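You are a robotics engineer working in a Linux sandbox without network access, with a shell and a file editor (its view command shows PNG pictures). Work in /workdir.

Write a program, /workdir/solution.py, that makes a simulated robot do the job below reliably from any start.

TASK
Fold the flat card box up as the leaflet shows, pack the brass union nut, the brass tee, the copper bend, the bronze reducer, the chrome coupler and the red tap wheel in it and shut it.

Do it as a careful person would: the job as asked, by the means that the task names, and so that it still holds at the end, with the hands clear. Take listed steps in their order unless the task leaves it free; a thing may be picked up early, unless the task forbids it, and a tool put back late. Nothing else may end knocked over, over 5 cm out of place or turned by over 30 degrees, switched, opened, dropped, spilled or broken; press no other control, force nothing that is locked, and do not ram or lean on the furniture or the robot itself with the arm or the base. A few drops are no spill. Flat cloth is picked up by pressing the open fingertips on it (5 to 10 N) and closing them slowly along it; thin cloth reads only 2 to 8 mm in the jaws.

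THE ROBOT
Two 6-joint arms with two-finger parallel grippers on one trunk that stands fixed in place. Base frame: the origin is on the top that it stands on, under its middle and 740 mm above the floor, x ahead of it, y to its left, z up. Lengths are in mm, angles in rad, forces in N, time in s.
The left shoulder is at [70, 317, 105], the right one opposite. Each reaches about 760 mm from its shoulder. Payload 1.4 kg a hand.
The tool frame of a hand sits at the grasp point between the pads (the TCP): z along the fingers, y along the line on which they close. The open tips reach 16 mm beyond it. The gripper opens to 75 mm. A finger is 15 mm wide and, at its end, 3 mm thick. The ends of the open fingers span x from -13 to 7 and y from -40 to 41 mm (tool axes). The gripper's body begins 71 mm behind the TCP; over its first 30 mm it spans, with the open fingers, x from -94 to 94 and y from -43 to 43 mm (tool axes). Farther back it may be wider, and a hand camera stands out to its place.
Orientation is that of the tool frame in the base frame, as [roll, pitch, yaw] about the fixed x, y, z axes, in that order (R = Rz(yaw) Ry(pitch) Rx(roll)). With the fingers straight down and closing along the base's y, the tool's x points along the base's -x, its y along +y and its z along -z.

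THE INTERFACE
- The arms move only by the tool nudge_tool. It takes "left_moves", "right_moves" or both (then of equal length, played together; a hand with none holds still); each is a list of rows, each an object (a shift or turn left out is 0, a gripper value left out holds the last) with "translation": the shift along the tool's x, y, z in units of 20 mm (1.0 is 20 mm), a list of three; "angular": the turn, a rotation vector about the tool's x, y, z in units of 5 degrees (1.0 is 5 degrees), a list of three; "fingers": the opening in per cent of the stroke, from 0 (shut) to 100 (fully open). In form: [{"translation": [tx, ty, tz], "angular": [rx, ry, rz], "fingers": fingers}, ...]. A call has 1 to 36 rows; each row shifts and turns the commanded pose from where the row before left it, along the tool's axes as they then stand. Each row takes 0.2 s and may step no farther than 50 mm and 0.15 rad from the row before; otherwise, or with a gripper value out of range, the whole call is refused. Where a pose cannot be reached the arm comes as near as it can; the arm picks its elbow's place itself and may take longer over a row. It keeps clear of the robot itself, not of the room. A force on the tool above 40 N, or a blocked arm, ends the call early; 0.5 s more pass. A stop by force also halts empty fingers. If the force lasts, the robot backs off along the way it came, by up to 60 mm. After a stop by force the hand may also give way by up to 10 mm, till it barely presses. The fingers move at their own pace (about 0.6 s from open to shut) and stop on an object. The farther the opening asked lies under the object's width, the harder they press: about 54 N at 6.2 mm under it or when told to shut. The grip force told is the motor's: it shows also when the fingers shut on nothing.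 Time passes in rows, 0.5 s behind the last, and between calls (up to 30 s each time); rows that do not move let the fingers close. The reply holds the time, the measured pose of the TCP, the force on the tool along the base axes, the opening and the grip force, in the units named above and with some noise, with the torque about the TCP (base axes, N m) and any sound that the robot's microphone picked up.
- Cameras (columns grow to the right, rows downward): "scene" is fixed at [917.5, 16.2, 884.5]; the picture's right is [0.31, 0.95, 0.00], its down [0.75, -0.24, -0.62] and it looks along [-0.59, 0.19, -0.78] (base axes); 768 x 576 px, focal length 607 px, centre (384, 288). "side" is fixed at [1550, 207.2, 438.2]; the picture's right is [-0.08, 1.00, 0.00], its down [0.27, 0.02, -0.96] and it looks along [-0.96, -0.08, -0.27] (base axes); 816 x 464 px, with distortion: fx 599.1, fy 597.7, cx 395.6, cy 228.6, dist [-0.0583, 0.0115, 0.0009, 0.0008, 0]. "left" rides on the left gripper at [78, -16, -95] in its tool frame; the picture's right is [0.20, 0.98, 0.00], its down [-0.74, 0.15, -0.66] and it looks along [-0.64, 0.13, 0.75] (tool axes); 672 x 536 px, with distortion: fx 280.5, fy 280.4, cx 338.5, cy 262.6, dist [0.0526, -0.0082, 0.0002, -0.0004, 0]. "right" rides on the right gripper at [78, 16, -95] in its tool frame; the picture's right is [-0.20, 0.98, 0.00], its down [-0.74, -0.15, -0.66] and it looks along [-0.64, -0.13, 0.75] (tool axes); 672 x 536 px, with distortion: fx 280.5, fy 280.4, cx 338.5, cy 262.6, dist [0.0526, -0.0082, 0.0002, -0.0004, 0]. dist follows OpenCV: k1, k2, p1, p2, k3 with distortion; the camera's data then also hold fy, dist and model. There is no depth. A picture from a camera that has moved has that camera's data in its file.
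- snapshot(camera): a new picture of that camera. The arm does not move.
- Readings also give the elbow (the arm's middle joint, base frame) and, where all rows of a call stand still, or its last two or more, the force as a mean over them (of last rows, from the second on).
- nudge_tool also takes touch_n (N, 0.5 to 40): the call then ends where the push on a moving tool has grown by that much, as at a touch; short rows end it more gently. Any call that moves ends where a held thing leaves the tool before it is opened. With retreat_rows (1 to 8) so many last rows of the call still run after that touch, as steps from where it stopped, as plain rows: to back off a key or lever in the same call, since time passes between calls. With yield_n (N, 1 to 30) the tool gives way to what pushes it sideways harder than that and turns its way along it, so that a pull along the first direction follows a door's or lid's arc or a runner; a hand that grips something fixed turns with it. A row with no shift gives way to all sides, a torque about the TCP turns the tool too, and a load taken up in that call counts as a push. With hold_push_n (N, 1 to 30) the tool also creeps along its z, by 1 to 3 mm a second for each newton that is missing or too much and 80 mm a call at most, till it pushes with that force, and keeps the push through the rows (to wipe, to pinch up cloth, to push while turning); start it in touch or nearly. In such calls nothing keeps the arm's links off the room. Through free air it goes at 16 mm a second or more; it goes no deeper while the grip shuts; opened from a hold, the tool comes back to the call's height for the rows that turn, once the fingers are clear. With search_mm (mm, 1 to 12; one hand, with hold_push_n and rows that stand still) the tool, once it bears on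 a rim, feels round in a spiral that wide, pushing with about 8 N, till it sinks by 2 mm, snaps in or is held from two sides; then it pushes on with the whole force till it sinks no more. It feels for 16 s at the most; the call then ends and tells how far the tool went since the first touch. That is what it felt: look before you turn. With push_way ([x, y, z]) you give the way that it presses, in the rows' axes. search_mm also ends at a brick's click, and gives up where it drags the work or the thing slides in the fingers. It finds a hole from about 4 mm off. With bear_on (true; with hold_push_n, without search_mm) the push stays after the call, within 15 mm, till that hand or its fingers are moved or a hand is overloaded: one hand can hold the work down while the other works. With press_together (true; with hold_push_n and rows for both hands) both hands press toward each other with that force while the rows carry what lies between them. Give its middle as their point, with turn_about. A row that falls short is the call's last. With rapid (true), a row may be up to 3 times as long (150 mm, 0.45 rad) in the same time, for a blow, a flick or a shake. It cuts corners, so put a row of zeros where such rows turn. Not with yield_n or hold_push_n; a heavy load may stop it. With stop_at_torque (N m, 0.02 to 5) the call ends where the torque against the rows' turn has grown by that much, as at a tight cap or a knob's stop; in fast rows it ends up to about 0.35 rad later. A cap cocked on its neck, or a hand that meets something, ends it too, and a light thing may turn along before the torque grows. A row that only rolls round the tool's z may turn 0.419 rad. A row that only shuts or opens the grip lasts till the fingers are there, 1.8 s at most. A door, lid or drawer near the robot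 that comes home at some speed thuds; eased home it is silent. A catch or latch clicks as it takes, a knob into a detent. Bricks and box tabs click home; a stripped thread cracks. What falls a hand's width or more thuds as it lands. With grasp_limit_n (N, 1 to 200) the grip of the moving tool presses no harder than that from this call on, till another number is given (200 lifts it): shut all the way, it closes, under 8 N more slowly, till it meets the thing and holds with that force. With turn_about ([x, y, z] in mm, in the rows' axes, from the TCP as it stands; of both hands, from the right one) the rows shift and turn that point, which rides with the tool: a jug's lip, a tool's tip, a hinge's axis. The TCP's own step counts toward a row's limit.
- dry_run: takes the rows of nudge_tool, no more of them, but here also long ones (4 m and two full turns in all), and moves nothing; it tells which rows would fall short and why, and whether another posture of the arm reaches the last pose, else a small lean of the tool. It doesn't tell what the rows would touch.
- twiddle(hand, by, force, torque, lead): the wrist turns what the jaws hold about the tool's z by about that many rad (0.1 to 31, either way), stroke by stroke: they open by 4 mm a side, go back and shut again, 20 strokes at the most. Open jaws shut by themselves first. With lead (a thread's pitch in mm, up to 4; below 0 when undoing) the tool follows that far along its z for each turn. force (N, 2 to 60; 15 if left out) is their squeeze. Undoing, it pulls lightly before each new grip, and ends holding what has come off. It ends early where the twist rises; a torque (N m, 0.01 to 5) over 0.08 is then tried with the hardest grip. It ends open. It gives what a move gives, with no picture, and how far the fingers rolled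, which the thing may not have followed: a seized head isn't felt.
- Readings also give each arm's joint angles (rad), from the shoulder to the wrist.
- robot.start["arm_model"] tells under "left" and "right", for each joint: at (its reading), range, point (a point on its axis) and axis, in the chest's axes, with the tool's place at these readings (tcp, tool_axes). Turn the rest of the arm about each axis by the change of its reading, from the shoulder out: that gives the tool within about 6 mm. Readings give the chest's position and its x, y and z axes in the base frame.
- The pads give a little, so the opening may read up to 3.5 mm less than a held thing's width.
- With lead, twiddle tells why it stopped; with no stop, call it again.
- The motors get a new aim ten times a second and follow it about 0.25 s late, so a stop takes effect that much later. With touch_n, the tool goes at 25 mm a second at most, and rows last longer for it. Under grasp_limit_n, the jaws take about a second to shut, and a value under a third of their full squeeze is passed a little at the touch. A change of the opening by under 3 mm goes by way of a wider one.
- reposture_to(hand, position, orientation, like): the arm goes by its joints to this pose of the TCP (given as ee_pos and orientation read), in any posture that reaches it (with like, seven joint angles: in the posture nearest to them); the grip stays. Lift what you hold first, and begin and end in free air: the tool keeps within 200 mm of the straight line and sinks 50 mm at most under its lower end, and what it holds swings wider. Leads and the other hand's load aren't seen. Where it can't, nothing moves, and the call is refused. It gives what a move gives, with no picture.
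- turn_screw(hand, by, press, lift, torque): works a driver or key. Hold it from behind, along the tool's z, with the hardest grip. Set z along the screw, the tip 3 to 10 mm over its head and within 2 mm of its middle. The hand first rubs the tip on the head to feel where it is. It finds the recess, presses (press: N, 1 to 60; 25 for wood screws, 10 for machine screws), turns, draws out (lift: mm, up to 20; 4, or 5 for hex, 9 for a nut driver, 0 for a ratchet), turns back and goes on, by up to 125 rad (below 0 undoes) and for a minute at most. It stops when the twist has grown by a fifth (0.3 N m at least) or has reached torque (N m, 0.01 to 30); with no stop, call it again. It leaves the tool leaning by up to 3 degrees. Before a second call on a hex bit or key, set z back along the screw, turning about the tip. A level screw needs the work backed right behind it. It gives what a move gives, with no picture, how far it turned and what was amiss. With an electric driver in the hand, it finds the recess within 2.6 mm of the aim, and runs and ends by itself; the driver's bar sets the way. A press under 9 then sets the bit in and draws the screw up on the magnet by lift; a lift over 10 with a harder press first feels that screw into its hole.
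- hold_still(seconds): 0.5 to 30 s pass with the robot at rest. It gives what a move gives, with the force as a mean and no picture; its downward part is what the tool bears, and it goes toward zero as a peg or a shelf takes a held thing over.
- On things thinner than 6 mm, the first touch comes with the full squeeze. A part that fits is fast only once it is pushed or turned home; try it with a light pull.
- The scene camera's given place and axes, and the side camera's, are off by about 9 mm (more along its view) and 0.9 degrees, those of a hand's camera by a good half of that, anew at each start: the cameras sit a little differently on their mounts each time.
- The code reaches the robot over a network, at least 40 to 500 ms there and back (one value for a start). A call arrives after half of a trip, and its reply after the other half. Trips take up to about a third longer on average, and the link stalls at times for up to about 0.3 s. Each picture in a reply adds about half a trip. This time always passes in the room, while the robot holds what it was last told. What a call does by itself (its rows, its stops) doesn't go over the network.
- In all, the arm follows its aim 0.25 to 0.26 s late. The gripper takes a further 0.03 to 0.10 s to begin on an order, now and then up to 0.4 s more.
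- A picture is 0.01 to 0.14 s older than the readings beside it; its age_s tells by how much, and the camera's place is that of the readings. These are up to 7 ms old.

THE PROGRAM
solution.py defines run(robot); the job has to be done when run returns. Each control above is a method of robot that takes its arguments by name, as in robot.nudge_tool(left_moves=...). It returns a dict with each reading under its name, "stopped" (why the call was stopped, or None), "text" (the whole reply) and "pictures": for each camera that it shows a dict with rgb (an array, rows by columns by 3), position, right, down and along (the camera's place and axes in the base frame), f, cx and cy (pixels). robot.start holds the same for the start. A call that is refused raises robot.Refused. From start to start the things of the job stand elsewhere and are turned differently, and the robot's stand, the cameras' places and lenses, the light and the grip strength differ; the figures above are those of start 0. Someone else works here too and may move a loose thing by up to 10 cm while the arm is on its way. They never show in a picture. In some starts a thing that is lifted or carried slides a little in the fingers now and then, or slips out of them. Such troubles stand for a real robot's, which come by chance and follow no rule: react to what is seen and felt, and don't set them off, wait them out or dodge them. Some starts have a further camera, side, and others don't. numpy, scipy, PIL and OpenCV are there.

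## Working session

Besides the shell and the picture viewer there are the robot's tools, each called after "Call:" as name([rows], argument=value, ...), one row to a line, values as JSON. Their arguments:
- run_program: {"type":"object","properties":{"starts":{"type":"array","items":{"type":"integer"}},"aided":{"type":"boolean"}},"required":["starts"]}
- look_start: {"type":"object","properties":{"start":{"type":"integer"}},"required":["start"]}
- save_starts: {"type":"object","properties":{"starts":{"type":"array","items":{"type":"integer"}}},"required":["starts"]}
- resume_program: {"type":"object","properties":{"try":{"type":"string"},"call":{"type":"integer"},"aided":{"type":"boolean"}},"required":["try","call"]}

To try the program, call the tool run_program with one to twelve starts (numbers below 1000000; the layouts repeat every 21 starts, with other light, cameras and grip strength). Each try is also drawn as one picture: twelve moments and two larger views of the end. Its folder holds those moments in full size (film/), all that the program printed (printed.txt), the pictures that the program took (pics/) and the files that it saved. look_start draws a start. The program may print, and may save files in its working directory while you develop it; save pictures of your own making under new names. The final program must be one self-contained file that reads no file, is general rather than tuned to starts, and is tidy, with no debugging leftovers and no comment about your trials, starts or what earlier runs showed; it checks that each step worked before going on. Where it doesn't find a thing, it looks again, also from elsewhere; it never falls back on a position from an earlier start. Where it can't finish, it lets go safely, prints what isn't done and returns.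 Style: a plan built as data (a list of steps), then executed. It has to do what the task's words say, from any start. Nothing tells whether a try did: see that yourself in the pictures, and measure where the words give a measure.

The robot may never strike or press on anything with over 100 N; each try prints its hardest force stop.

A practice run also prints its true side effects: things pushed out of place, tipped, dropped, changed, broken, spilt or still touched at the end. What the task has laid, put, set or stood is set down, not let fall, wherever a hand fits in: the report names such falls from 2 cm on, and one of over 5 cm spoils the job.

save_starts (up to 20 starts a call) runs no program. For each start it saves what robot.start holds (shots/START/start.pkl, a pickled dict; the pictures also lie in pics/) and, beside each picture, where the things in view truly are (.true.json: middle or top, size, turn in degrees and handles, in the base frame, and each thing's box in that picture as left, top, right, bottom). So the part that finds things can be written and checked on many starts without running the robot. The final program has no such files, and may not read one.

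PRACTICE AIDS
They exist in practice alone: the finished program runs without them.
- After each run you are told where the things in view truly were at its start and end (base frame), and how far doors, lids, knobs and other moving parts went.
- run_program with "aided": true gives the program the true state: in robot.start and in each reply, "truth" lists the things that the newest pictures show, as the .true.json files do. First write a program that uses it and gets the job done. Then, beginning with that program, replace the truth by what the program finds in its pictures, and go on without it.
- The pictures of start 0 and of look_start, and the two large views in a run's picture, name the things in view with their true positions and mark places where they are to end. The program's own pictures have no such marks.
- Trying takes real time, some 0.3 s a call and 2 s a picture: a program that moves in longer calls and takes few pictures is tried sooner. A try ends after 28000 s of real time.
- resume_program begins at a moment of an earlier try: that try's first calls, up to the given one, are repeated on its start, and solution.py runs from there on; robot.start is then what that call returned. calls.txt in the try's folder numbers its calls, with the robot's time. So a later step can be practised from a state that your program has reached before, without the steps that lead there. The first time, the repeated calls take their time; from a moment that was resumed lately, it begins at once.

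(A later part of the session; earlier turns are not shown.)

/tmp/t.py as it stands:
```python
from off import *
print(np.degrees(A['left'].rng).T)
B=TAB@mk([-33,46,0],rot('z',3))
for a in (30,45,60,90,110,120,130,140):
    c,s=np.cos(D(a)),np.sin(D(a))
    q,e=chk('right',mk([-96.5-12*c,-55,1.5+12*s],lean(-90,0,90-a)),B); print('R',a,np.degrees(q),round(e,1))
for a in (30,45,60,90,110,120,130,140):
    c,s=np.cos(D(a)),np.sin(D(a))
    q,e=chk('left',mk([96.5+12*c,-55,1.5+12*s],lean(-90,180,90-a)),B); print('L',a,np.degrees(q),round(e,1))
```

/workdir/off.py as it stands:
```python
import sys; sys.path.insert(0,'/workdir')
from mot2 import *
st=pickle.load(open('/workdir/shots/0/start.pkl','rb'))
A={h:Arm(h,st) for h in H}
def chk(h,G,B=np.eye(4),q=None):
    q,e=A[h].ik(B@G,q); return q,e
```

```bash
cd /workdir; cat mot2.py
```

```text
import re, numpy as np, pickle, time, os, math, cv2
D=np.radians
def rv(v): return cv2.Rodrigues(np.asarray(v,float))[0]
def lg(R):
    w=np.array([R[2,1]-R[1,2],R[0,2]-R[2,0],R[1,0]-R[0,1]])/2; s=np.linalg.norm(w); c=(np.trace(R)-1)/2
    if s<1e-6: return w if c>0 else cv2.Rodrigues(np.ascontiguousarray(R))[0].ravel()
    return w/s*math.atan2(s,c)
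def rot(ax,deg): return rv(np.eye(3)['xyz'.index(ax)]*D(deg))
def mk(p,R=np.eye(3)):
    T=np.eye(4); T[:3,:3]=R; T[:3,3]=p; return T
inv=np.linalg.inv
DOWN=np.diag([-1.,1,-1])
def hand(head,pitch=0,roll=0):
    "heading = way the camera looks; pitch>0 fingers lean forward; roll>0 fingers lean to the left"
    return rot('z',head)@rot('y',-pitch)@rot('x',roll)@DOWN
def lean(head,way,amount):
    "heading as in hand(); fingers point toward compass direction way by amount degrees"
    return rv(D(amount)*np.array([np.sin(D(way)),-np.cos(D(way)),0]))@hand(head)
def read(r,h):
    a=np.degrees(r[h+'_orientation']); return mk(r[h+'_ee_pos'],rot('z',a[2])@rot('y',a[1])@rot('x',a[0]))
def joints(r,h): return np.array(r[h+'_joint angles'])[[0,1,3,4,5,6]]
def lerp(A,B,t): return mk(A[:3,3]*(1-t)+B[:3,3]*t,rv(lg(B[:3,:3]@A[:3,:3].T)*t)@A[:3,:3])
def span(A,B,step,turn): return max(np.linalg.norm(A[:3,3]-B[:3,3])/step,np.linalg.norm(lg(A[:3,:3].T@B[:3,:3]))/turn)
H=('left','right')
np.set_printoptions(precision=1,suppress=True,linewidth=200)
TIP=mk([0,0,16]); KP=np.array([80,80,80,10,10,10.])
class Arm:
    def __init__(s,name,start):
        m=start['arm_model'][name]; chest=np.array(start['chest position']); s.name=name
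        k=[0,1,3,4,5,6]
        s.at=np.array(m['at'])[k]; s.ax=np.array(m['axis'])[k]; s.ax/=np.linalg.norm(s.ax,axis=1)[:,None]
        s.pt=np.array(m['point'])[k]+chest; s.rng=np.array(m['range'])[k]
        u,_,v=np.linalg.svd(np.array(m['tool_axes']).T); s.T0=mk(np.array(m['tcp'])+chest,u@v)
        s.x=np.zeros(23); s.lag=D([.36,.8,.8,.5,.4,.45]); s.side=np.zeros(6)
        s.cmd=s.fk(s.at)[0]; s.want=s.at.copy()
    def fk(s,q):
        T=np.eye(4); A=np.empty((6,3));P=np.empty((6,3))
        for i,(a,p,d) in enumerate(zip(s.ax,s.pt,np.asarray(q)-s.at)):
            A[i]=T[:3,:3]@a;P[i]=T[:3,:3]@p+T[:3,3]
            R=rv(a*d); T=T@mk(p-R@p,R)
        return T@s.T0,A,P
    def grav(s,q):
        T,A,P=s.fk(q)
        c=np.array([(P[1]+P[2])/2,(P[2]+P[3])/2,(P[3]+P[4])/2,P[5],(T@[-40,0,-90,1])[:3]]); m=np.array([1.4,1,.45,.4,.7])
        d=((c[None]-P[:,None])*(m*(np.arange(1,6)>=np.arange(6)[:,None]))[...,None]).sum(1)
        return 9.81e-3*(d[:,0]*A[:,1]-d[:,1]*A[:,0])
    def true(s,q,x=None):
        x=s.x if x is None else x
        T,A,P=s.fk(q+D(x[:6]+x[6:12]*s.grav(q)))
        B=mk(x[12:15],rv(D([x[15],x[16],0])))
        return B@T@mk(x[17:20],rv(D(x[20:23])))@TIP,A,P+x[12:15]
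    def solve(s,G):
        W=(G@[-44,0,-182.2,1])[:3]-s.pt[0]; az=math.atan2(W[1],W[0]); R=rv([0,0,-az])@G[:3,:3]
        phi=math.atan2(R[0,2],R[2,2])%(2*np.pi); side=math.asin(R[1,2])
        x,z=math.hypot(W[0],W[1])-20-74*math.sin(phi),W[2]-40.9-74*math.cos(phi); d=math.hypot(x,z)
        bend=math.acos(np.clip((d*d-264**2-252.3**2)/(2*264*252.3),-1,1))
        q2=math.atan2(x,z)-math.atan2(252.3*math.sin(bend),264+252.3*math.cos(bend)); q3=bend+.2402
        R=rv([side,0,0])@rv([0,-phi,0])@R
        k=1 if s.name=='right' else -1
        return np.array([k*az,q2,q3,phi-q2-q3,np.pi/2-k*side,k*math.atan2(R[1,0],R[0,0])])
    def ik(s,G,q=None):
        lo,hi=s.rng[:,0]+.03,s.rng[:,1]-.03
        for tilt in np.arange(0,45,.5):
            N=G; q=s.solve(G)
            if tilt:
                W=G[:3,3]-s.pt[0]; n=np.array([W[1],-W[0],0]); N=mk(G[:3,3],rv(n/np.linalg.norm(n)*D(tilt))@G[:3,:3]); q=s.solve(N)
            if q[3]>hi[3]+.15 or q[2]<.3: continue
            for i in range(4): q=s.solve(N@inv(s.true(q)[0])@s.fk(q)[0]@TIP)
            if q[3]<=hi[3]-.02 and q[2]>.55: break
        q=np.clip(q,lo,hi); T=s.true(q)[0]; s.tilt=tilt
        return q,np.linalg.norm(T[:3,3]-G[:3,3])+100*np.linalg.norm(lg(T[:3,:3]@N[:3,:3].T))
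    def jac(s,q):
        T,A,P=s.true(q); return np.cross(A,T[:3,3]-P).T/1000
    def row(s,q,still=False):
        F=q[6:] if len(q)>6 else np.zeros(3); q=q[:6]; s.F=F
        if not still: s.side=np.clip(s.side+(q-s.want)/D(.15),-1,1)
        s.want=q; s.qc=q+s.side*s.lag+s.jac(q).T@F/KP; G=s.fk(s.qc)[0]; d=inv(s.cmd)@G; s.cmd=G
        k=max(1,np.linalg.norm(d[:3,3])/49,np.linalg.norm(lg(d[:3,:3]))/.148)
        if k>1: s.cmd=G@inv(d); d=lerp(np.eye(4),d,1/k); s.cmd=s.cmd@d
        return {'translation':(d[:3,3]/20).tolist(),'angular':(lg(d[:3,:3])/D(5)).tolist()}
    def aim(s): return s.true(s.want)[0]
class Rig:
    def __init__(s,robot,resume=None):
        s.robot=robot; s.r=robot.start; s.log=[]; s.calls=0; s.B=np.eye(4); s.marks={}
        if resume:
            s.arm,s.B,s.calls=pickle.load(open('/workdir/runs/'+resume[0]+'/marks.pkl','rb'))[resume[1]]
        else: s.arm={h:Arm(h,s.r) for h in H}
    def mark(s,name):
        s.marks[name]=pickle.loads(pickle.dumps((s.arm,s.B,s.calls))); pickle.dump(s.marks,open('marks.pkl','wb')); print('MARK',name,'call',s.calls,'t',s.r['clock'])
    def at(s,h): return s.arm[h].true(joints(s.r,h))[0]
    def atb(s,h): return (inv(s.B)@s.at(h))[:3,3]
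    def play(s,paths,grip={},still=False,**kw):
        n=max(len(p) for p in paths.values())
        i=0
        while i<n:
            a={}
            for h,p in paths.items():
                rows=[s.arm[h].row(p[min(j,len(p)-1)],still) for j in range(i,min(n,i+36))]
                if h in grip: rows[0]['fingers']=float(grip[h])/0.75
                a[h+'_moves']=rows
            s.r=s.robot.nudge_tool(**a,**kw); s.calls+=1
            short=[l for l in s.r['text'].split('\n') if not l.startswith(('left_','right_','chest','clock')) and 'joints allow' not in l and 'so far' not in l]
            if short: print('!!',short)
            if s.r['stopped'] and 'left the tool' in s.r['stopped']:
                for h in H:
                    a=s.arm[h]; a.cmd=read(s.r,h)
                    if h not in paths: paths={**paths,h:[np.r_[a.want,a.F]]}
                i+=max(int(re.search(r'row (\d+)',s.r['text']).group(1))-1,0); continue
            if s.r['stopped'] or any('reach' in l for l in short):
                for h in paths: s.arm[h].cmd=read(s.r,h); s.arm[h].want=joints(s.r,h); s.arm[h].side*=0
                s.snap('scene'); s.save(); raise SystemError('stopped')
            i+=36
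        return True
    def go(s,step=30,turn=0.10,grip={},opt={},**way):
        way={h:[(x if isinstance(x,tuple) else (x,np.zeros(3))) for x in (w if isinstance(w,list) else [w])] for h,w in way.items()}
        way={h:[(s.B@x,s.B[:3,:3]@F) for x,F in w] for h,w in way.items()}
        paths={h:[s.arm[h].want] for h in way}; cur={h:(s.arm[h].aim(),getattr(s.arm[h],'F',np.zeros(3))) for h in way}; worst=0; tilt=0
        for k in range(max(len(w) for w in way.values())):
            nxt={h:w[min(k,len(w)-1)] for h,w in way.items()}
            n=max(1,int(np.ceil(max(span(cur[h][0],nxt[h][0],step,turn)+np.linalg.norm(cur[h][1]-nxt[h][1])/3 for h in way)-1e-6)))
            for h in way:
                for i in range(n):
                    t=(i+1)/n; q,e=s.arm[h].ik(lerp(cur[h][0],nxt[h][0],t),paths[h][-1][:6]); paths[h].append(np.r_[q,cur[h][1]*(1-t)+nxt[h][1]*t]); worst=max(worst,e); tilt=max(tilt,s.arm[h].tilt)
            cur=nxt
        if worst>1 or tilt: print('ik short by %.1f, tilt %.0f'%(worst,tilt))
        return s.play({h:p[1:] for h,p in paths.items()},grip,**opt)
    def dj(s,h):
        a=s.arm[h]; q=joints(s.r,h); J=a.jac(q); tau=(a.qc-q)*KP; w=1/(a.lag*KP)
        F=np.linalg.lstsq(J.T*w[:,None],tau*w,rcond=None)[0]
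        print('  ',h[0],'Fj',F@s.B[:3,:3],'told',-np.array(s.r[h+'_contact_force'])@s.B[:3,:3],'at',s.atb(h))
    def joint(s,grip={},**goal):
        qs={h:s.arm[h].ik(s.B@G)[0] for h,G in goal.items()}
        for n in range(1,80):
            paths={h:[s.arm[h].want+(q-s.arm[h].want)*i/n for i in range(n+1)] for h,q in qs.items()}
            if all(span(s.arm[h].fk(a)[0],s.arm[h].fk(b)[0],42,.13)<1 for h,p in paths.items() for a,b in zip(p,p[1:])): break
        return s.play({h:p[1:] for h,p in paths.items()},grip)
    def settle(s,*hs):
        for h in hs:
            a=s.arm[h]; e=a.want-joints(s.r,h); big=np.abs(e)>D(.12)
            a.side=np.where(big,np.where(np.sign(e)==np.sign(a.side),a.side+e/a.lag,np.sign(e)*.9),a.side)
        s.play({h:[s.arm[h].want] for h in hs},still=True)
    def grip(s,**g): return s.play({h:[s.arm[h].want] for h in g},g)
    def tell(s,t=''):
        print(t,*['| %s at %s aim %s F %s w %.1f'%(h[0],s.atb(h),(inv(s.B)@s.arm[h].aim())[:3,3],s.r[h+'_contact_force'],s.r[h+'_gripper_width']) for h in H])
    def snap(s,c,show=True):
        r=s.robot.snapshot(camera=c); p=r['pictures'][c]; s.calls+=1
        s.log.append(dict(cam=c,pic=p,r={k:v for k,v in s.r.items() if k not in('pictures',)},tip={h:s.at(h) for h in H},truth=r.get('truth'),B=s.B.copy()))
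        s.truth={t['name']:t for t in r.get('truth') or []}
        if show:
            b=s.truth.get('flat card box',{}); T={k[14:]:t for k,t in s.truth.items()}
            for k in ('right lid wing','left lid wing'):
                if k in T: print('    lidabs %.0f'%np.degrees(np.arctan2(abs(T[k]['axis'][2]),(np.array(T[k]['axis'])@s.B[:3,1])*np.sign(T[k]['axis'][2] or 1))),end=''); break
            if 'lid' in T: print('    bw %.0f'%np.degrees(np.arctan2(T['lid']['pivot'][2]-1.5,(np.array(T['lid']['pivot'])-b['centre'])@s.B[:3,1]-68.9)),end='')
            print('   ',c[0],*[round(x) for x in b.get('centre',[])],b.get('yaw'),b.get('tilt'),' '.join('%s=%.0f'%(''.join(w[0] for w in n[14:].split()) if n!='flat card box lid' else 'lid',t['now'])+('(%.0f)'%(90-np.degrees(np.arcsin(np.hypot(*t['axis'][:2])))) if 'front ear' in n else '') for n,t in s.truth.items() if abs(t.get('now',0))>1 and not(s.calls>150 and any(w in n for w in ('front','side','ear')))))
        return p
    def rebox(s,c='scene'):
        s.snap(c); b=s.truth['flat card box']; s.B=mk([*b['centre'][:2],0],rot('z',b['yaw'])); print('   table frame',(inv(TAB)@s.B)[:2,3],b['yaw']-45)
    def wait(s,t): s.r=s.robot.hold_still(seconds=t); s.calls+=1
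    def save(s): pickle.dump(s.log,open('log.pkl','wb'))
def dev0(g):
    g.arm['left'].x=np.r_[[0,-.67,-1.63,-2.8,1.77,-4.12],[0,.05,.44,.52,.43,.75],[-10.36,-5.91,1.48,.38,.13],np.zeros(6)]
    g.arm['right'].x=np.r_[[.77,-2.17,.48,.66,1.59,2.39],[0,.1,.13,.41,1.29,.07],[7.17,3.44,-3.77,.24,-.19],np.zeros(6)]
    g.B=mk([254.6,144.3,0],rot('z',40))
TAB=mk([(254.6+301.3)/2**.5,(254.6-301.3)/2**.5,0],rot('z',45))
def rebox(g,c='scene'):
    g.snap(c); T=g.truth; b=T['flat card box']; yaw=b['yaw']
    g.B=mk([*b['centre'][:2],0],rot('z',yaw)); print('box in table frame',(inv(TAB)@g.B)[:2,3],yaw-45)
```

```bash
cd /workdir; cat ex.py; cat solution.py
```

```text
from mot2 import *
def drag(g,u=-55,v=35):
    RL=hand(-90)
    g.joint(left=mk([300,230,190],hand(-20,15))) if 0 else None
    for i in range(4):
        G=inv(g.B)@TAB@mk([u,v,0]); d=G[:2,3]; yaw=np.degrees(np.arctan2(G[1,0],G[0,0]))
        if np.linalg.norm(d)<4 and abs(yaw)<2: break
        (g.joint if i==0 else g.go)(left=mk([0,70,30],RL))
        g.go(left=[mk([0,70,6],RL),(mk([0,70,3],RL),[0,0,-4])],step=15)
        E=G@mk([0,70,3],RL); m=E[:3,3]-[0,70,3]; n=np.linalg.norm(m); E[:3,3]+=m/n*min(n*.2+5,n)
        g.go(left=(E,[0,0,-4]+m/n*1.5),step=14); g.dj('left')
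        g.go(left=[E,mk([0,0,27])@E],step=14)
        g.rebox()
def side(g,s):
    "s=-1 left wall by the right hand; s=+1 right wall by the left hand"
    h,o=('right','left') if s<0 else ('left','right'); way=0 if s<0 else 180; w=38; pitch=5 if s<0 else 22
    def dn(a): c,sn=np.cos(D(a)),np.sin(D(a)); return np.array([-s*c,0,-sn]),np.array([-s*sn,0,c])
    def P(a):
        af=np.clip(a,45,85); d,n=dn(a); df,nf=dn(af); y=np.interp(a,[20,90],[-58,-45]); hinge=np.array([s*96.5,y,1.5])
        tip=hinge-45*d-1.5*n+22*df if a<=45 else hinge-np.interp(a,[45,90,135],[23,27,32])*d-np.interp(a,[90,135],[1.5,3])*n
        Fn=np.interp(a,[0,5,10,20,45,80,95,135],[0,2,3.5,4,4,5,6.5,7.5]); Fr=np.interp(a,[0,5,10,20,30,45,90,135],[0,3,5,4,2.5,0,0,-3])
        return mk(tip+w/2*nf,lean(-90,way,90-af)@rot('y',-pitch)),Fn*n+Fr*d
    RO=lean(-90,-140,33) if s<0 else lean(-80,0,33); at=[-s*15,10]
    g.go(**{o:[mk(at+[70],RO),mk(at+[6],RO),(mk(at+[3],RO),[0,0,-24])]},grip={o:0}); g.dj(o)
    g.joint(**{h:mk([s*50,-5,60])@P(0)[0]},grip={h:w})
    g.go(**{h:[mk([s*30,0,0])@P(0)[0],P(0)[0]]},step=15); g.dj(h)
    g.go(**{h:[P(a) for a in (3,5,8,10,15,20,25,30,35,40,45)]},step=6); g.dj(h); g.snap(h)
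    g.go(**{h:[P(a) for a in range(55,96,10)]},step=8); g.dj(h); g.snap(h)
    g.go(**{h:[P(a) for a in range(105,136,10)]},step=8); g.wait(3); g.dj(h); g.snap(h)
    g.go(**{h:[P(a)[0] for a in (115,95,80)]+[P(80)[0]@mk([0,0,-45])]},step=12); g.snap(h)
def ear(g,s,e):
    "e=-1 front, +1 back"
    h='right' if s<0 else 'left'; way=0 if s<0 else 180
    def P(b,z=None,r=34):
        d=np.array([-s*np.sin(D(b)),e*np.cos(D(b)),0]); n=np.array([-s*np.cos(D(b)),-e*np.sin(D(b)),0])
        R=lean(90*e,way,np.interp(b,[30,90],[18,8])); off=7; zz=16; F=np.interp(b,[-20,0,20,90,150,170],[0,2,1.5,1,1.5,2.5])
        if s>0 and e>0:
            R=lean(np.interp(b,[60,135],[175,225]),np.interp(b,[20,110],[180,270]),np.interp(b,[20,100],[35,15])); off=np.interp(b,[20,70],[13,7]); r=36
        if s>0 and e<0:
            R=lean(-90,180,np.interp(b,[40,110],[30,0]))@rot('y',-20); r=np.interp(b,[40,110],[44,38]); off=np.interp(b,[40,90,130],[7,13,9]); zz=np.interp(b,[40,90],[16,22]); F+=np.interp(b,[-20,0],[0,.5])
        return mk(np.array([s*np.interp(b,[0,90,150],[96,99,102]),e*65.8,z or zz])+r*d-off*n,R),n*F
    g.joint(**{h:P(-40,75)[0]},grip={h:0}); g.go(**{h:P(-40)[0]},step=25)
    g.go(**{h:[P(b) for b in range(-20,71,10)]},step=8); g.dj(h); g.snap(h)
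    g.go(**{h:[P(b) for b in range(80,131 if e<0 else 171,10)]},step=8); g.wait(2); g.dj(h); g.snap(h)
    g.go(**{h:[P(105)[0],P(95,70)[0]] if e<0 else [P(135)[0],P(110)[0],P(100,70)[0]]},step=15); g.snap(h)
def nudge(g,s):
    h='right' if s<0 else 'left'; R=(inv(g.B)@g.arm[h].aim())[:3,:3]
    g.go(**{h:[mk([s*135,0,70],R),mk([s*135,0,25],R),mk([s*105,0,25],R),mk([s*135,0,70],R)]},step=20); g.snap(h)
def release(g,h,up=70):
    T=inv(g.B)@g.arm[h].aim(); g.go(**{h:[T,mk([0,0,up])@T]})
def sides(g):
    side(g,-1); g.mark('ls')
    release(g,'left'); g.go(left=mk([120,40,90],lean(-90,-140,30))); g.rebox()
    side(g,1); g.mark('rs')

def ears(g):
    RO=lean(-80,0,30); g.go(right=[mk([-15,10,10],RO),mk([-45,0,10],RO),(mk([-45,0,3],RO),[0,0,-18])])
    g.rebox('left'); ear(g,1,1); ear(g,1,-1); nudge(g,1); g.mark('re')
    g.go(left=mk([90,40,90],lean(-90,-140,30)))
    release(g,'right'); g.go(right=mk([-130,30,80],lean(0,0,15))); g.rebox()
    RO=lean(-90,-140,30); g.go(left=[mk([10,10,70],RO),mk([10,10,6],RO),(mk([10,10,3],RO),[0,0,-20])])
    ear(g,-1,1); ear(g,-1,-1); nudge(g,-1); g.mark('le')

def frame(z,x):
    z=np.array(z,float)/np.linalg.norm(z); x=np.array(x,float); x-=z*(x@z); x/=np.linalg.norm(x); return np.c_[x,np.cross(z,x),z]
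def front(g,X=-10):
    RO=lean(-150,-90,38); T=inv(g.B)@g.arm['left'].aim()
    g.go(left=[T,mk([0,0,12])@T,mk([5,22,15],RO),(mk([5,22,3],RO),[0,0,-24])]); g.dj('left')
    def dn(a): c,sn=np.cos(D(a)),np.sin(D(a)); return np.array([0,-c,sn]),np.array([0,sn,c])
    def P(a):
        af=np.interp(a,[40,90],[40,80]); d,n=dn(a); df,nf=dn(af); hinge=np.array([X,-69.2,1.5])
        R=frame(-df+[np.interp(a,[40,90],[.55,.15]),0,0],nf)
        tip=hinge+93*d-1.5*n-22*df-4*nf if a<=40 else hinge+71*d-1.5*n-4*nf
        return mk(tip,R),n*np.interp(a,[0,5,15,25,90],[0,2,3.5,2.5,3.5])-d*np.interp(a,[0,5,15,30,40],[0,2,3,1,0])
    g.joint(right=mk([-170,-120,110],lean(-60,30,20)),grip=dict(right=0))
    g.joint(right=mk([0,-45,40])@P(0)[0])
    g.go(right=[mk([0,-40,0])@P(0)[0],P(0)[0]],step=18); g.dj('right'); g.snap('right')
    g.go(right=[P(a) for a in (3,5,8,10,15,20,25,30,35,40)],step=8); g.dj('right'); g.snap('right')
    g.go(right=[P(a) for a in range(50,96,10)],step=10); g.wait(1); g.dj('right'); g.snap('right')
    g.go(right=[P(70)[0],mk([0,-45,10])@P(45)[0]],step=20); g.snap('right')
    g.mark('fu')
def over(g,X=-10,w=42):
    def dn(a): c,sn=np.cos(D(a)),np.sin(D(a)); return np.array([0,-c,sn]),np.array([0,sn,c])
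    def P(c,fw,Fn=0,Fy=0,w=w,r=31):
        d,n=dn(c); R=lean(0,90,np.interp(c,[185,235],[12,0]))
        H2=np.array([X,-69.2,1.5])+45.1*dn(min(c,fw))[0]+6.7*dn(min(c,180))[0]
        tip=H2+r*d-1.5*n-R[:,1]*np.interp(c,[150,200],[3.5,0])
        return mk(tip-R[:,1]*w/2,R),n*Fn+[0,Fy,0]
    def show(p): print('aim',p[0][:3,3]); g.dj('right'); g.snap('right')
    g.go(right=mk([0,-40,0])@P(45,90,w=58)[0],grip=dict(right=58))
    for W in ([(45,90),(60,90,1),(90,95,3),(110,98,6),(130,100,7),(150,101,6),(160,100,6.5)],[(162,90,7,-3),(164,78,7,-3)],[(170,68,7,-2.5),(185,68,8,0)],[(165,65),(130,55)]):
        W=[P(*p,w=58,r=33) for p in W]; g.go(right=W,step=7); show(W[-1])
    g.mark('p1')
    W=[P(130,55)]; g.go(right=W,grip=dict(right=w))
    W=[P(140,72,1.5),P(160,82,3),P(178,86,5,0)]; g.go(right=W,step=6); show(W[-1])
    W=[P(190,87,10,-1),P(205,89,10,0)]; g.go(right=W,step=5); show(W[-1])
    W=[P(220,89,8,2,38)]; g.go(right=W,step=5,grip=dict(right=38)); show(W[-1])
    g.mark('ov')
    for c,ww in ((235,28),(250,18)):
        p=P(c,90,6,4,ww); g.go(right=p,grip=dict(right=ww),step=4); show(p)
    g.go(right=mk([X,-66,14],hand(0)),grip=dict(right=0)); g.wait(1); g.tell(); g.snap('right'); g.snap('left')
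    g.mark('cl')
    g.grip(right=30); g.snap('right')

def dnf(a): c,sn=np.cos(D(a)),np.sin(D(a)); return np.array([0,-c,sn]),np.array([0,sn,c])
def fork(g,X=-33,w=6):
    def P(fw,c,w=w,F=0,back=0,mid=False):
        d,n=dnf(fw); df,nf=dnf(c); R=lean(0,90,90-c)@rot('y',-np.interp(c,[45,100],[25,0]))
        tip=np.array([X,-69.2,1.5])+43*d+(0 if mid else 1.5)*n+back*df
        return mk(tip-(0 if mid else w/2)*nf,R),-F*n
    def show(p): print('aim',p[0][:3,3]); g.dj('right'); g.snap('right')
    RO=lean(-100,-90,30); g.go(left=[mk([9,32,3],lean(-150,-90,38)),mk([9,32,15],RO),mk([0,95,15],RO),(mk([0,95,3],RO),[0,0,-20])])
    g.go(right=mk([0,0,-12])@P(48,48,back=80,mid=True)[0],grip=dict(right=50))
    p=P(48,48,back=70,mid=True); g.go(right=p); show(p)
    p=P(48,48,mid=True); g.go(right=p,step=15); g.grip(right=w); show(p)
    for W in ([(45,65,w,4),(35,85,w,6)],[(28,110,w,6),(26,130,w,6)]):
        W=[P(*p) for p in W]; g.go(right=W,step=6,turn=.06); g.wait(1.5); show(W[-1])
    W=[P(35,115,w,2),P(45,105)]; g.go(right=W,step=10); show(W[-1])
    g.go(right=P(45,105,back=60,mid=True),grip=dict(right=42),step=15); g.snap('right')
    g.mark('fk')
def lock(g,X=-10,w=44):
    def P(c,fw,Fn=0,Fy=0,w=w,r=35):
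        d,n=dnf(c); R=lean(0,90,np.interp(c,[185,225],[15,0]))
        H2=np.array([X,-69.2,1.5])+45.1*dnf(fw)[0]+6.7*dnf(min(c,180))[0]
        tip=H2+r*d-1.5*n-R[:,1]*np.interp(c,[150,200],[3.5,0])
        return mk(tip-R[:,1]*w/2,R),n*Fn+[0,Fy,0]
    def show(p): print('aim',p[0][:3,3]); g.dj('right'); g.snap('right')
    g.go(right=[mk([0,-25,50])@P(95,42)[0],mk([0,-25,0])@P(95,42)[0]],grip=dict(right=w))
    for W in ([(95,42),(115,58,1.4),(138,70,2.2),(156,75,3,-.7),(170,76,4.5,-1.2),(180,78,6,-1.5)],[(190,82,10,0),(205,85,12,1.5)]):
        W=[P(*p) for p in W]; g.go(right=W,step=6); show(W[-1])
    g.go(right=(mk([X,-54,12],hand(0)),[0,0,-8]),grip=dict(right=34),step=6)
    g.mark('ov')
    for i in range(3):
        g.go(right=(mk([X,-64,12],hand(0)),[0,0,-2]),grip=dict(right=9),step=4); g.wait(.5); g.tell(); g.snap('right')
        g.go(right=(mk([X,-59,6],hand(0)),[0,0,-8]),grip=dict(right=24),step=3); g.wait(.5); g.tell(); g.snap('right')
        if g.atb('right')[2]<12: break
    g.go(right=(mk([X,-65,6],hand(0)),[0,0,-3]),grip=dict(right=8),step=1.5); g.wait(.5); g.tell(); g.snap('right')
    g.grip(right=22); g.go(right=mk([X,-63,60],hand(0)),step=15); g.grip(right=0); g.snap('right')
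    g.go(right=[mk([X,-65,50],hand(0)),(mk([X,-65,48],hand(0)),[0,0,-20])],step=5); g.wait(.5); g.dj('right')
    g.go(right=mk([X,-65,62],hand(0))); g.snap('right')
    g.mark('pr')

from boxm import poses
def grasp(tip,way,flip):
    z=np.array([np.cos(D(way)),np.sin(D(way)),0]); return mk([*tip,1.5],frame(z,flip*np.array([z[1],-z[0],0])))
def about(p,R): return mk(np.array(p)-R@p,R)
HOLD=mk([-20,-65.8,12],hand(0))
def shift(g,u,v,yaw):
    B=TAB@mk([u,v,0],rot('z',yaw)); g.go(right=(inv(g.B)@B@HOLD,[0,0,-1]),step=12,turn=.08); g.B=B; g.go(right=(HOLD,[0,0,-5])); g.dj('right'); g.rebox('right')
def take(g,u=-45,v=82,yaw=0):
    release(g,'left',30); g.joint(left=mk([150,170,120],lean(-60,-110,35)),grip=dict(left=70))
    g.go(right=mk([0,0,55])@HOLD,grip=dict(right=36)); g.go(right=HOLD,step=15); g.grip(right=4); g.dj('right')
    shift(g,u,v,yaw)
def lift(g,tilt=15):
    G=grasp((110,202),-110,1); R=(poses({'bw':55})['rw']@G)[:3,:3]; up=(poses({'bw':55})['rw'])[:3,2]; w=70
    T=about([0,-70.7,0],rot('x',tilt))
    g.go(right=T@HOLD,step=10,turn=.06); g.dj('right')
    def P(T,a,back=0,F=0):
        edge=(T@[112,229,0,1])[:3]; d=R[:,2] if a<55 else -T[:3,1]
        return mk(edge+d*27-R[:,2]*back-up*back*.0+up*w/2,R),T[:3,2]*F
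    p=P(T,15)[0]; 
    g.joint(left=mk([0,30,20])@p@mk([0,0,-30]),grip=dict(left=w)); g.snap('left')
    g.go(left=mk([0,8,-6])@p,step=15); g.snap('left')
    g.go(right=[about([0,-70.7,0],rot('x',tilt/2))@HOLD,(HOLD,[0,0,-6])],left=[P(about([0,-70.7,0],rot('x',tilt/2))@poses({'bw':14})['rw'],20,F=2),P(poses({'bw':28})['rw'],28,F=2.3)],step=8,turn=.06); g.dj('left'); g.snap('left')
    g.go(left=[P(poses({'bw':a})['rw'],a,F=2.3) for a in (40,55,70,82,94)],step=15); g.wait(1.5); g.dj('left'); g.dj('right'); g.snap('left'); g.snap('scene')
    g.go(left=[P(poses({'bw':a})['rw'],a,F=F) for a,F in ((80,1),(65,0))],step=15)
    g.go(left=poses({'bw':50})['rw']@G,step=15); g.snap('left'); g.mark('up')
def wing(g,s,bw=36,low=32,top=146):
    k='rw' if s>0 else 'lw'; G=grasp((s*108,205),-90-s*40,s); lead=10 if s>0 else 20
    P=lambda a,b=None:poses({'bw':np.interp(a,[lead,90],[bw,low]) if b is None else b,k:a})[k]@G
    if s<0:
        shift(g,-45,82,-32)
        g.joint(left=P(lead)@mk([0,0,-45]),grip=dict(left=66)); g.snap('left')
    g.go(left=P(lead),step=15,grip=dict(left=30) if s>0 else {}); g.snap('left'); g.grip(left=0); g.dj('left'); g.snap('left')
    g.go(left=[P(a) for a in np.linspace(lead,90,6)],turn=.12)
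    g.go(left=[P(a) for a in (105,120,135,top)],turn=.12); g.wait(2.5); g.dj('left'); g.snap('left')
    g.go(left=[P(a) for a in (140,120,105)]+[P(82,low+3)],turn=.14); g.grip(left=24)
    g.go(left=P(82,low+3)@mk([0,0,-50])); g.snap('left'); g.mark(k)
def flap(g,bw=34,low=12,top=110):
    G=grasp((45,257),-90+22,1); P=lambda a,b=None:poses({'bw':np.interp(a,[15,110],[bw,low]) if b is None else b,'lf':a})['lf']@G
    g.joint(left=P(15)@mk([0,0,-55]),grip=dict(left=60)); g.snap('left')
    g.go(left=P(15),step=15); g.grip(left=0); g.dj('left'); g.snap('left')
    g.go(left=[P(a) for a in np.linspace(15,top,8)[1:]],turn=.1); g.wait(2); g.dj('left'); g.snap('left')
    g.go(left=[P(a) for a in (90,75,60)],turn=.14); g.grip(left=30)
    g.go(left=P(60)@mk([0,0,-55])); g.snap('left'); g.mark('lf')
import sys; sys.path.insert(0,'/workdir')
from ex import *
def run(robot):
    g=Rig(robot,('034_start0','up')); g.rebox('right')
    wing(g,1); wing(g,-1); flap(g)
    g.snap('scene'); g.save()
```

```bash
cd /workdir; cat boxm.py col.py t.py geo.py
```

```text
from mot2 import *
def both(P): return P+[(-x,y) for x,y in P[::-1]]
def mir(P): return [(-x,y) for x,y in P[::-1]]
SIDE=[(96.5,-66.5),(141.6,-66.5),(141.6,66.5),(96.5,66.5)]
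FEAR=[(99.8,-65.8),(99.8,-123.4),(129.5,-123.4),(139.4,-104),(139.4,-65.8)]
BEAR=[(100,65.8),(139.9,65.8),(140,100),(130,118.8),(100,118.8)]
WING=[(91.8,119),(98,121),(109,130),(122,146),(129.5,161),(129.5,221),(93.5,236),(91.8,236)]
# name: parent, hinge point, hinge axis, outline (counter-clockwise)
PAN={'base':(None,None,None,both([(96.5,-69.2),(96.5,68.9)])),
'rs':('base',(96.5,0),(0,-1),SIDE),'ls':('base',(-96.5,0),(0,1),mir(SIDE)),
'rfe':('rs',(0,-65.8),(-1,0),FEAR),'lfe':('ls',(0,-65.8),(-1,0),mir(FEAR)),
'rbe':('rs',(0,65.8),(1,0),BEAR),'lbe':('ls',(0,65.8),(1,0),mir(BEAR)),
'fw':('base',(0,-69.2),(-1,0),both([(97.5,-114.3),(97.5,-69.2)])),
'wt':('fw',(0,-114.3),(-1,0),both([(96.5,-121),(96.5,-114.3)])),
'iw':('wt',(0,-121),(-1,0),both([(36,-162.4),(36,-165.4),(70,-165.4),(70,-162.4),(90.5,-162.4),(93.5,-121)])),
'bw':('base',(0,68.9),(1,0),both([(96.7,68.9),(96.7,113.9)])),
'lid':('bw',(0,113.9),(1,0),both([(91.8,113.9),(91.8,241.9)])),
'rw':('lid',(91.8,0),(0,-1),WING),'lw':('lid',(-91.8,0),(0,1),mir(WING)),
'lf':('lid',(0,241.9),(1,0),both([(87,241.9),(77.5,280)]))}
def poses(ang):
    T={}
    for k,(p,c,a,_) in PAN.items():
        if p is None: T[k]=np.eye(4); continue
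        R=rv(D(ang.get(k,0))*np.array([*a,0.])); c=np.array([*c,1.5]); T[k]=T[p]@mk(c-R@c,R)
    return T
_pts={}
def pts(k,d=3):
    if k not in _pts:
        P=np.array(PAN[k][3],np.float32); lo,hi=P.min(0),P.max(0)
        G=[(x,y) for x in np.arange(lo[0],hi[0],d) for y in np.arange(lo[1],hi[1],d) if cv2.pointPolygonTest(P,(float(x),float(y)),False)>=0]
        for a,b in zip(P,np.roll(P,-1,0)): G+=[a+(b-a)*t for t in np.linspace(0,1,int(np.linalg.norm(b-a)/2)+2)]
        _pts[k]=np.c_[np.array(G),np.full(len(G),1.5)]
    return _pts[k]
def boxcloud(ang,only=None):
    return {k:pts(k)@T[:3,:3].T+T[:3,3] for k,T in poses(ang).items() if only is None or k in only}
from boxm import *
from scipy.spatial import cKDTree as KD
def boxpts(lo,hi,d=6):
    g=np.stack(np.meshgrid(*[np.linspace(a,b,max(2,int((b-a)/d)+1)) for a,b in zip(lo,hi)]),-1).reshape(-1,3)
    return g[((g==np.array(lo))|(g==np.array(hi))).any(1)]
def fingerpts():
    P=[]
    for z in np.arange(0,76,3.):
        x0=np.interp(z,[0,55,72,76],[-9,-60,-95,-95]); t=np.interp(z,[0,40,75],[3.5,14,22])
        for x in np.linspace(x0,4,max(3,int((4-x0)/4))): P+=[(x,0,-z),(x,t*np.interp(x,[x0,max(x0+1,-25)],[.4,1]),-z)]
    return np.array(P)
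FP=fingerpts()
def cyl(a,b,r,n=10):
    a,b=np.array(a,float),np.array(b,float); d=(b-a)/np.linalg.norm(b-a); u=np.cross(d,[.3,.5,.8]); u/=np.linalg.norm(u); v=np.cross(d,u)
    return np.array([a+(b-a)*t+r*(u*np.cos(k)+v*np.sin(k)) for t in np.linspace(0,1,n) for k in np.arange(0,6.28,.4)])
BODY=np.r_[boxpts([-95,-45,-112],[6,45,-76]),cyl([-44,0,-112],[-44,0,-210],32)]
def parts(h,w):
    cy=-16 if h=='left' else 16
    return dict(f1=FP+[0,w/2,0],f2=FP*[1,-1,1]-[0,w/2,0],body=BODY,cam=np.r_[boxpts([64,cy-13,-134],[96,cy+13,-104]),cyl([0,0,-125],[70,cy,-125],5)])
def cloud(arm,q,w):
    T,A,P=arm.true(q); out={k:v@T[:3,:3].T+T[:3,3] for k,v in parts(arm.name,w).items()}
    out['arm']=np.r_[cyl(P[1],P[2],35),cyl(P[2],P[3],35,20),cyl(P[3],P[4],35),cyl(P[4]-30*A[4],P[4]+30*A[4],32)]
    return out
def gap(a,b):
    best=(1e9,)
    for k,v in a.items():
        t=KD(v)
        for l,u in b.items():
            d=t.query(u)[0].min()
            if d<best[0]: best=(round(d),k,l)
    return best
def table_gap(c):
    out=(1e9,)
    for k,v in c.items():
        t=(v-TAB[:3,3])@TAB[:3,:3]; d=np.where(t[:,1]>0,t[:,2],np.hypot(t[:,1],np.maximum(t[:,2],0))).min()
        if d<out[0]: out=(round(d),k)
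    return out
class Fake:
    "kinematic stand-in for the robot: reports clearances"
    class Refused(Exception): pass
def audit(g,paths,grip):
    n=max(len(p) for p in paths.values()); worst=(1e9,); bx=(1e9,); tb={h:(1e9,) for h in paths}; pole=1e9; own=1e9
    for h in grip: g.w[h]=grip[h]
    for j in list(range(0,n,3))+[n-1]:
        c={h:cloud(g.arm[h],paths[h][min(j,len(paths[h])-1)][:6] if h in paths else g.arm[h].want,g.w[h]) for h in H}
        worst=min(worst,gap(c['left'],c['right'])+(j,))
        for h in paths:
            own=min(own,min(KD(cyl([60,300 if h=='left' else -300,0],[60,300 if h=='left' else -300,125],40)).query(v)[0].min() for k,v in c[h].items() if k!='arm'))
            if g.avoid: bx=min(bx,gap({k:v@g.B[:3,:3].T+g.B[:3,3] for k,v in g.avoid.items()},c[h])+(h[0],j))
            tb[h]=min(tb[h],table_gap(c[h])+(j,)); pole=min(pole,min(np.hypot(v[:,0],v[:,1]).min() for v in c[h].values()))
    print('   rows',n,'hands',worst[:3],'table',[v[:2] for v in tb.values()],'pole %.0f own %.0f'%(pole,own),'box',bx)
class Dry(Rig):
    def __init__(s,B=None):
        st=pickle.load(open('/workdir/shots/0/start.pkl','rb')); s.r=st; s.arm={h:Arm(h,st) for h in H}; dev0(s); s.w=dict(left=75,right=75); s.rows=0; s.avoid=None
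        if B is not None: s.B=B
    def play(s,paths,grip={},**kw):
        audit(s,paths,grip); s.rows+=max(len(p) for p in paths.values())
        for h,p in paths.items(): s.arm[h].want=p[-1][:6]; s.arm[h].F=p[-1][6:] if len(p[-1])>6 else np.zeros(3)
    def dj(s,h): pass
    def snap(s,c,show=True): pass
    def mark(s,n): print('MARK',n,s.rows*.2)
    def save(s): pass
    def rebox(s,c='scene'): pass
    def wait(s,t): pass
from col import *; from ex import *
g=Dry(TAB@mk([-40,72,0],rot('z',-2))); g.tell=lambda:0
g.joint(left=poses({'bw':50})['rw']@grasp((110,202),-110,1),right=HOLD,grip=dict(left=70))
wing(g,1);wing(g,-1);flap(g)
import numpy as np, cv2, json, pickle
from scipy.spatial.transform import Rotation as Rot
def load_pic(path):
    p=json.load(open(path[:-4]+'.json')); p['rgb']=cv2.imread(path)[:,:,::-1].copy(); return p
def campose(p):
    R=np.array([p['right'],p['down'],p['along']],float).T
    u,_,v=np.linalg.svd(R); T=np.eye(4); T[:3,:3]=u@v; T[:3,3]=p['position']; return T
def project(p,T,X):
    c=(np.asarray(X,float)-T[:3,3])@T[:3,:3]
    z=np.maximum(c[...,2],1e-3); x=c[...,0]/z; y=c[...,1]/z
    d=p.get('dist')
    if d is not None:
        r2=np.minimum(x*x+y*y,3.5); k=1+d[0]*r2+d[1]*r2*r2+d[4]*r2**3
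        x,y=x*k+2*d[2]*x*y+d[3]*(r2+2*x*x), y*k+d[2]*(r2+2*y*y)+2*d[3]*x*y
    return np.stack([p['f']*x+p['cx'],p.get('fy',p['f'])*y+p['cy']],-1)
def boxT(c,yaw):
    T=np.eye(4); T[:3,:3]=Rot.from_euler('z',yaw,degrees=True).as_matrix(); T[:2,3]=c[:2]; return T
def topview(p,T,B,x0,x1,y0,y1,s,z=3):
    xs,ys=np.meshgrid(np.arange(x0,x1,1/s),np.arange(y1,y0,-1/s))
    X=np.stack([xs,ys,np.full_like(xs,z)],-1)@B[:3,:3].T+B[:3,3]
    uv=project(p,T,X).astype(np.float32)
    return cv2.remap(p['rgb'],uv[...,0],uv[...,1],cv2.INTER_CUBIC)
def truth(i):
    T={}
    for c in ['scene','side','left','right']:
        for t in json.load(open(f'/workdir/shots/{i}/pics/000_{c}.true.json'))['things']: T[t['name']]=t
    return T
```

```bash
cd /workdir; ls runs/036_start0 runs/036_start0/pics; cat runs/036_start0/printed.txt | tail -50; python3 t.py
```

```text
runs/036_start0:
calls.txt
film
film.png
log.pkl
marks.pkl
pics
printed.txt
solution.py

runs/036_start0/pics:
210_left.json
210_left.png
211_right.json
211_right.png
213_left.json
213_left.png
215_left.json
215_left.png
219_left.json
219_left.png
224_left.json
224_left.png
227_right.json
227_right.png
229_scene.json
229_scene.png
    lidabs 40    r 315 -11 2 43.0 0 iw=98 wt=82 rlw=1
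   table frame [-39.6  70.8] -2.0
    lidabs 40    bw 39    l 314 -11 2 43.0 0 iw=98 wt=82 rlw=1
   l Fj [1.4 1.  1.5] told [ 2.3 -0.1  0.5] at [108.3 176.9  83.9]
    lidabs 36    bw 36    l 314 -11 2 43.0 0 iw=98 wt=82 rlw=10
   l Fj [-2.3  0.6  3.8] told [-0.3  1.8  0.4] at [ 79.4 182.4  79.8]
    lidabs 31    bw 34    l 314 -10 2 43.0 0 iw=98 wt=82 rlw=144 lid=-4
    lidabs 35    l 313 -10 2 43.0 0 iw=98 wt=82 rlw=82
MARK rw call 184 t 326.7
   r Fj [ 0.1 -0.1 -3.2] told [-0.8 -0.5 -3.3] at [-18.9 -68.2   9.5]
    bw 36    r 309 -10 2 13.0 0 iw=98 wt=82 lid=-2
   table frame [-43.2  75.7] -32.0
!! ["left hand out of reach, approached as far as the arm can: row 12 (row 12: the arm would meet the robot's body; short by 1.0 mm and 0.052 rad)"]
    lidabs 35    s 309 -10 2 13.0 0 iw=98 wt=82
Traceback (most recent call last):
  File "solution.py", line 5, in run
    wing(g,1); wing(g,-1); flap(g)
               ~~~~^^^^^^
  File "/workdir/ex.py", line 173, in wing
    g.joint(left=P(lead)@mk([0,0,-45]),grip=dict(left=66)); g.snap('left')
    ~~~~~~~^^^^^^^^^^^^^^^^^^^^^^^^^^^^^^^^^^^^^^^^^^^^^^^
  File "/workdir/mot2.py", line 136, in joint
    return s.play({h:p[1:] for h,p in paths.items()},grip)
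           ~~~~~~^^^^^^^^^^^^^^^^^^^^^^^^^^^^^^^^^^^^^^^^^
  File "/workdir/mot2.py", line 111, in play
    s.snap('scene'); s.save(); raise SystemError('stopped')
                               ^^^^^^^^^^^^^^^^^^^^^^^^^^^^
SystemError: stopped
   rows 11 hands (150, 'f2', 'body') table [(64, 'f1'), (12, 'f1')] pole 237 own 92 box (1000000000.0,)
   rows 5 hands (169, 'f2', 'body') table [(63, 'body')] pole 269 own 103 box (1000000000.0,)
   rows 1 hands (195, 'f2', 'f1') table [(63, 'body')] pole 271 own 103 box (1000000000.0,)
   rows 16 hands (137, 'body', 'arm') table [(63, 'body')] pole 251 own 74 box (1000000000.0,)
   rows 11 hands (140, 'body', 'arm') table [(79, 'f2')] pole 132 own 47 box (1000000000.0,)
   rows 9 hands (130, 'body', 'arm') table [(80, 'f2')] pole 145 own 50 box (1000000000.0,)
   rows 1 hands (130, 'body', 'arm') table [(90, 'f1')] pole 256 own 91 box (1000000000.0,)
   rows 2 hands (137, 'body', 'arm') table [(100, 'arm')] pole 257 own 101 box (1000000000.0,)
MARK rw 11.200000000000001
   rows 7 hands (144, 'body', 'arm') table [(12, 'f1')] pole 210 own 212 box (1000000000.0,)
   rows 2 hands (147, 'body', 'arm') table [(12, 'f2')] pole 210 own 212 box (1000000000.0,)
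   rows 17 hands (141, 'f2', 'arm') table [(84, 'f2')] pole 68 own 44 box (1000000000.0,)
   rows 3 hands (177, 'f1', 'f1') table [(58, 'f2')] pole 92 own 35 box (1000000000.0,)
   rows 1 hands (184, 'body', 'cam') table [(83, 'f2')] pole 92 own 35 box (1000000000.0,)
   rows 16 hands (146, 'body', 'body') table [(83, 'f2')] pole 82 own 35 box (1000000000.0,)
   rows 11 hands (144, 'f1', 'body') table [(79, 'f1')] pole 172 own 48 box (1000000000.0,)
   rows 9 hands (141, 'f1', 'cam') table [(80, 'f1')] pole 140 own 54 box (1000000000.0,)
   rows 1 hands (140, 'f1', 'cam') table [(90, 'f2')] pole 140 own 55 box (1000000000.0,)
   rows 2 hands (155, 'f1', 'cam') table [(91, 'arm')] pole 140 own 71 box (1000000000.0,)
MARK lw 25.0
   rows 15 hands (164, 'body', 'arm') table [(91, 'arm')] pole 158 own 67 box (1000000000.0,)
   rows 4 hands (210, 'f2', 'f1') table [(87, 'f1')] pole 230 own 84 box (1000000000.0,)
   rows 1 hands (229, 'f2', 'f1') table [(92, 'arm')] pole 244 own 85 box (1000000000.0,)
   rows 14 hands (73, 'arm', 'arm') table [(47, 'f2')] pole 217 own 89 box (1000000000.0,)
   rows 6 hands (97, 'arm', 'arm') table [(55, 'f2')] pole 220 own 109 box (1000000000.0,)
   rows 1 hands (200, 'body', 'arm') table [(82, 'f1')] pole 241 own 109 box (1000000000.0,)
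   rows 2 hands (203, 'body', 'arm') table [(94, 'arm')] pole 228 own 110 box (1000000000.0,)
MARK lf 33.6
```

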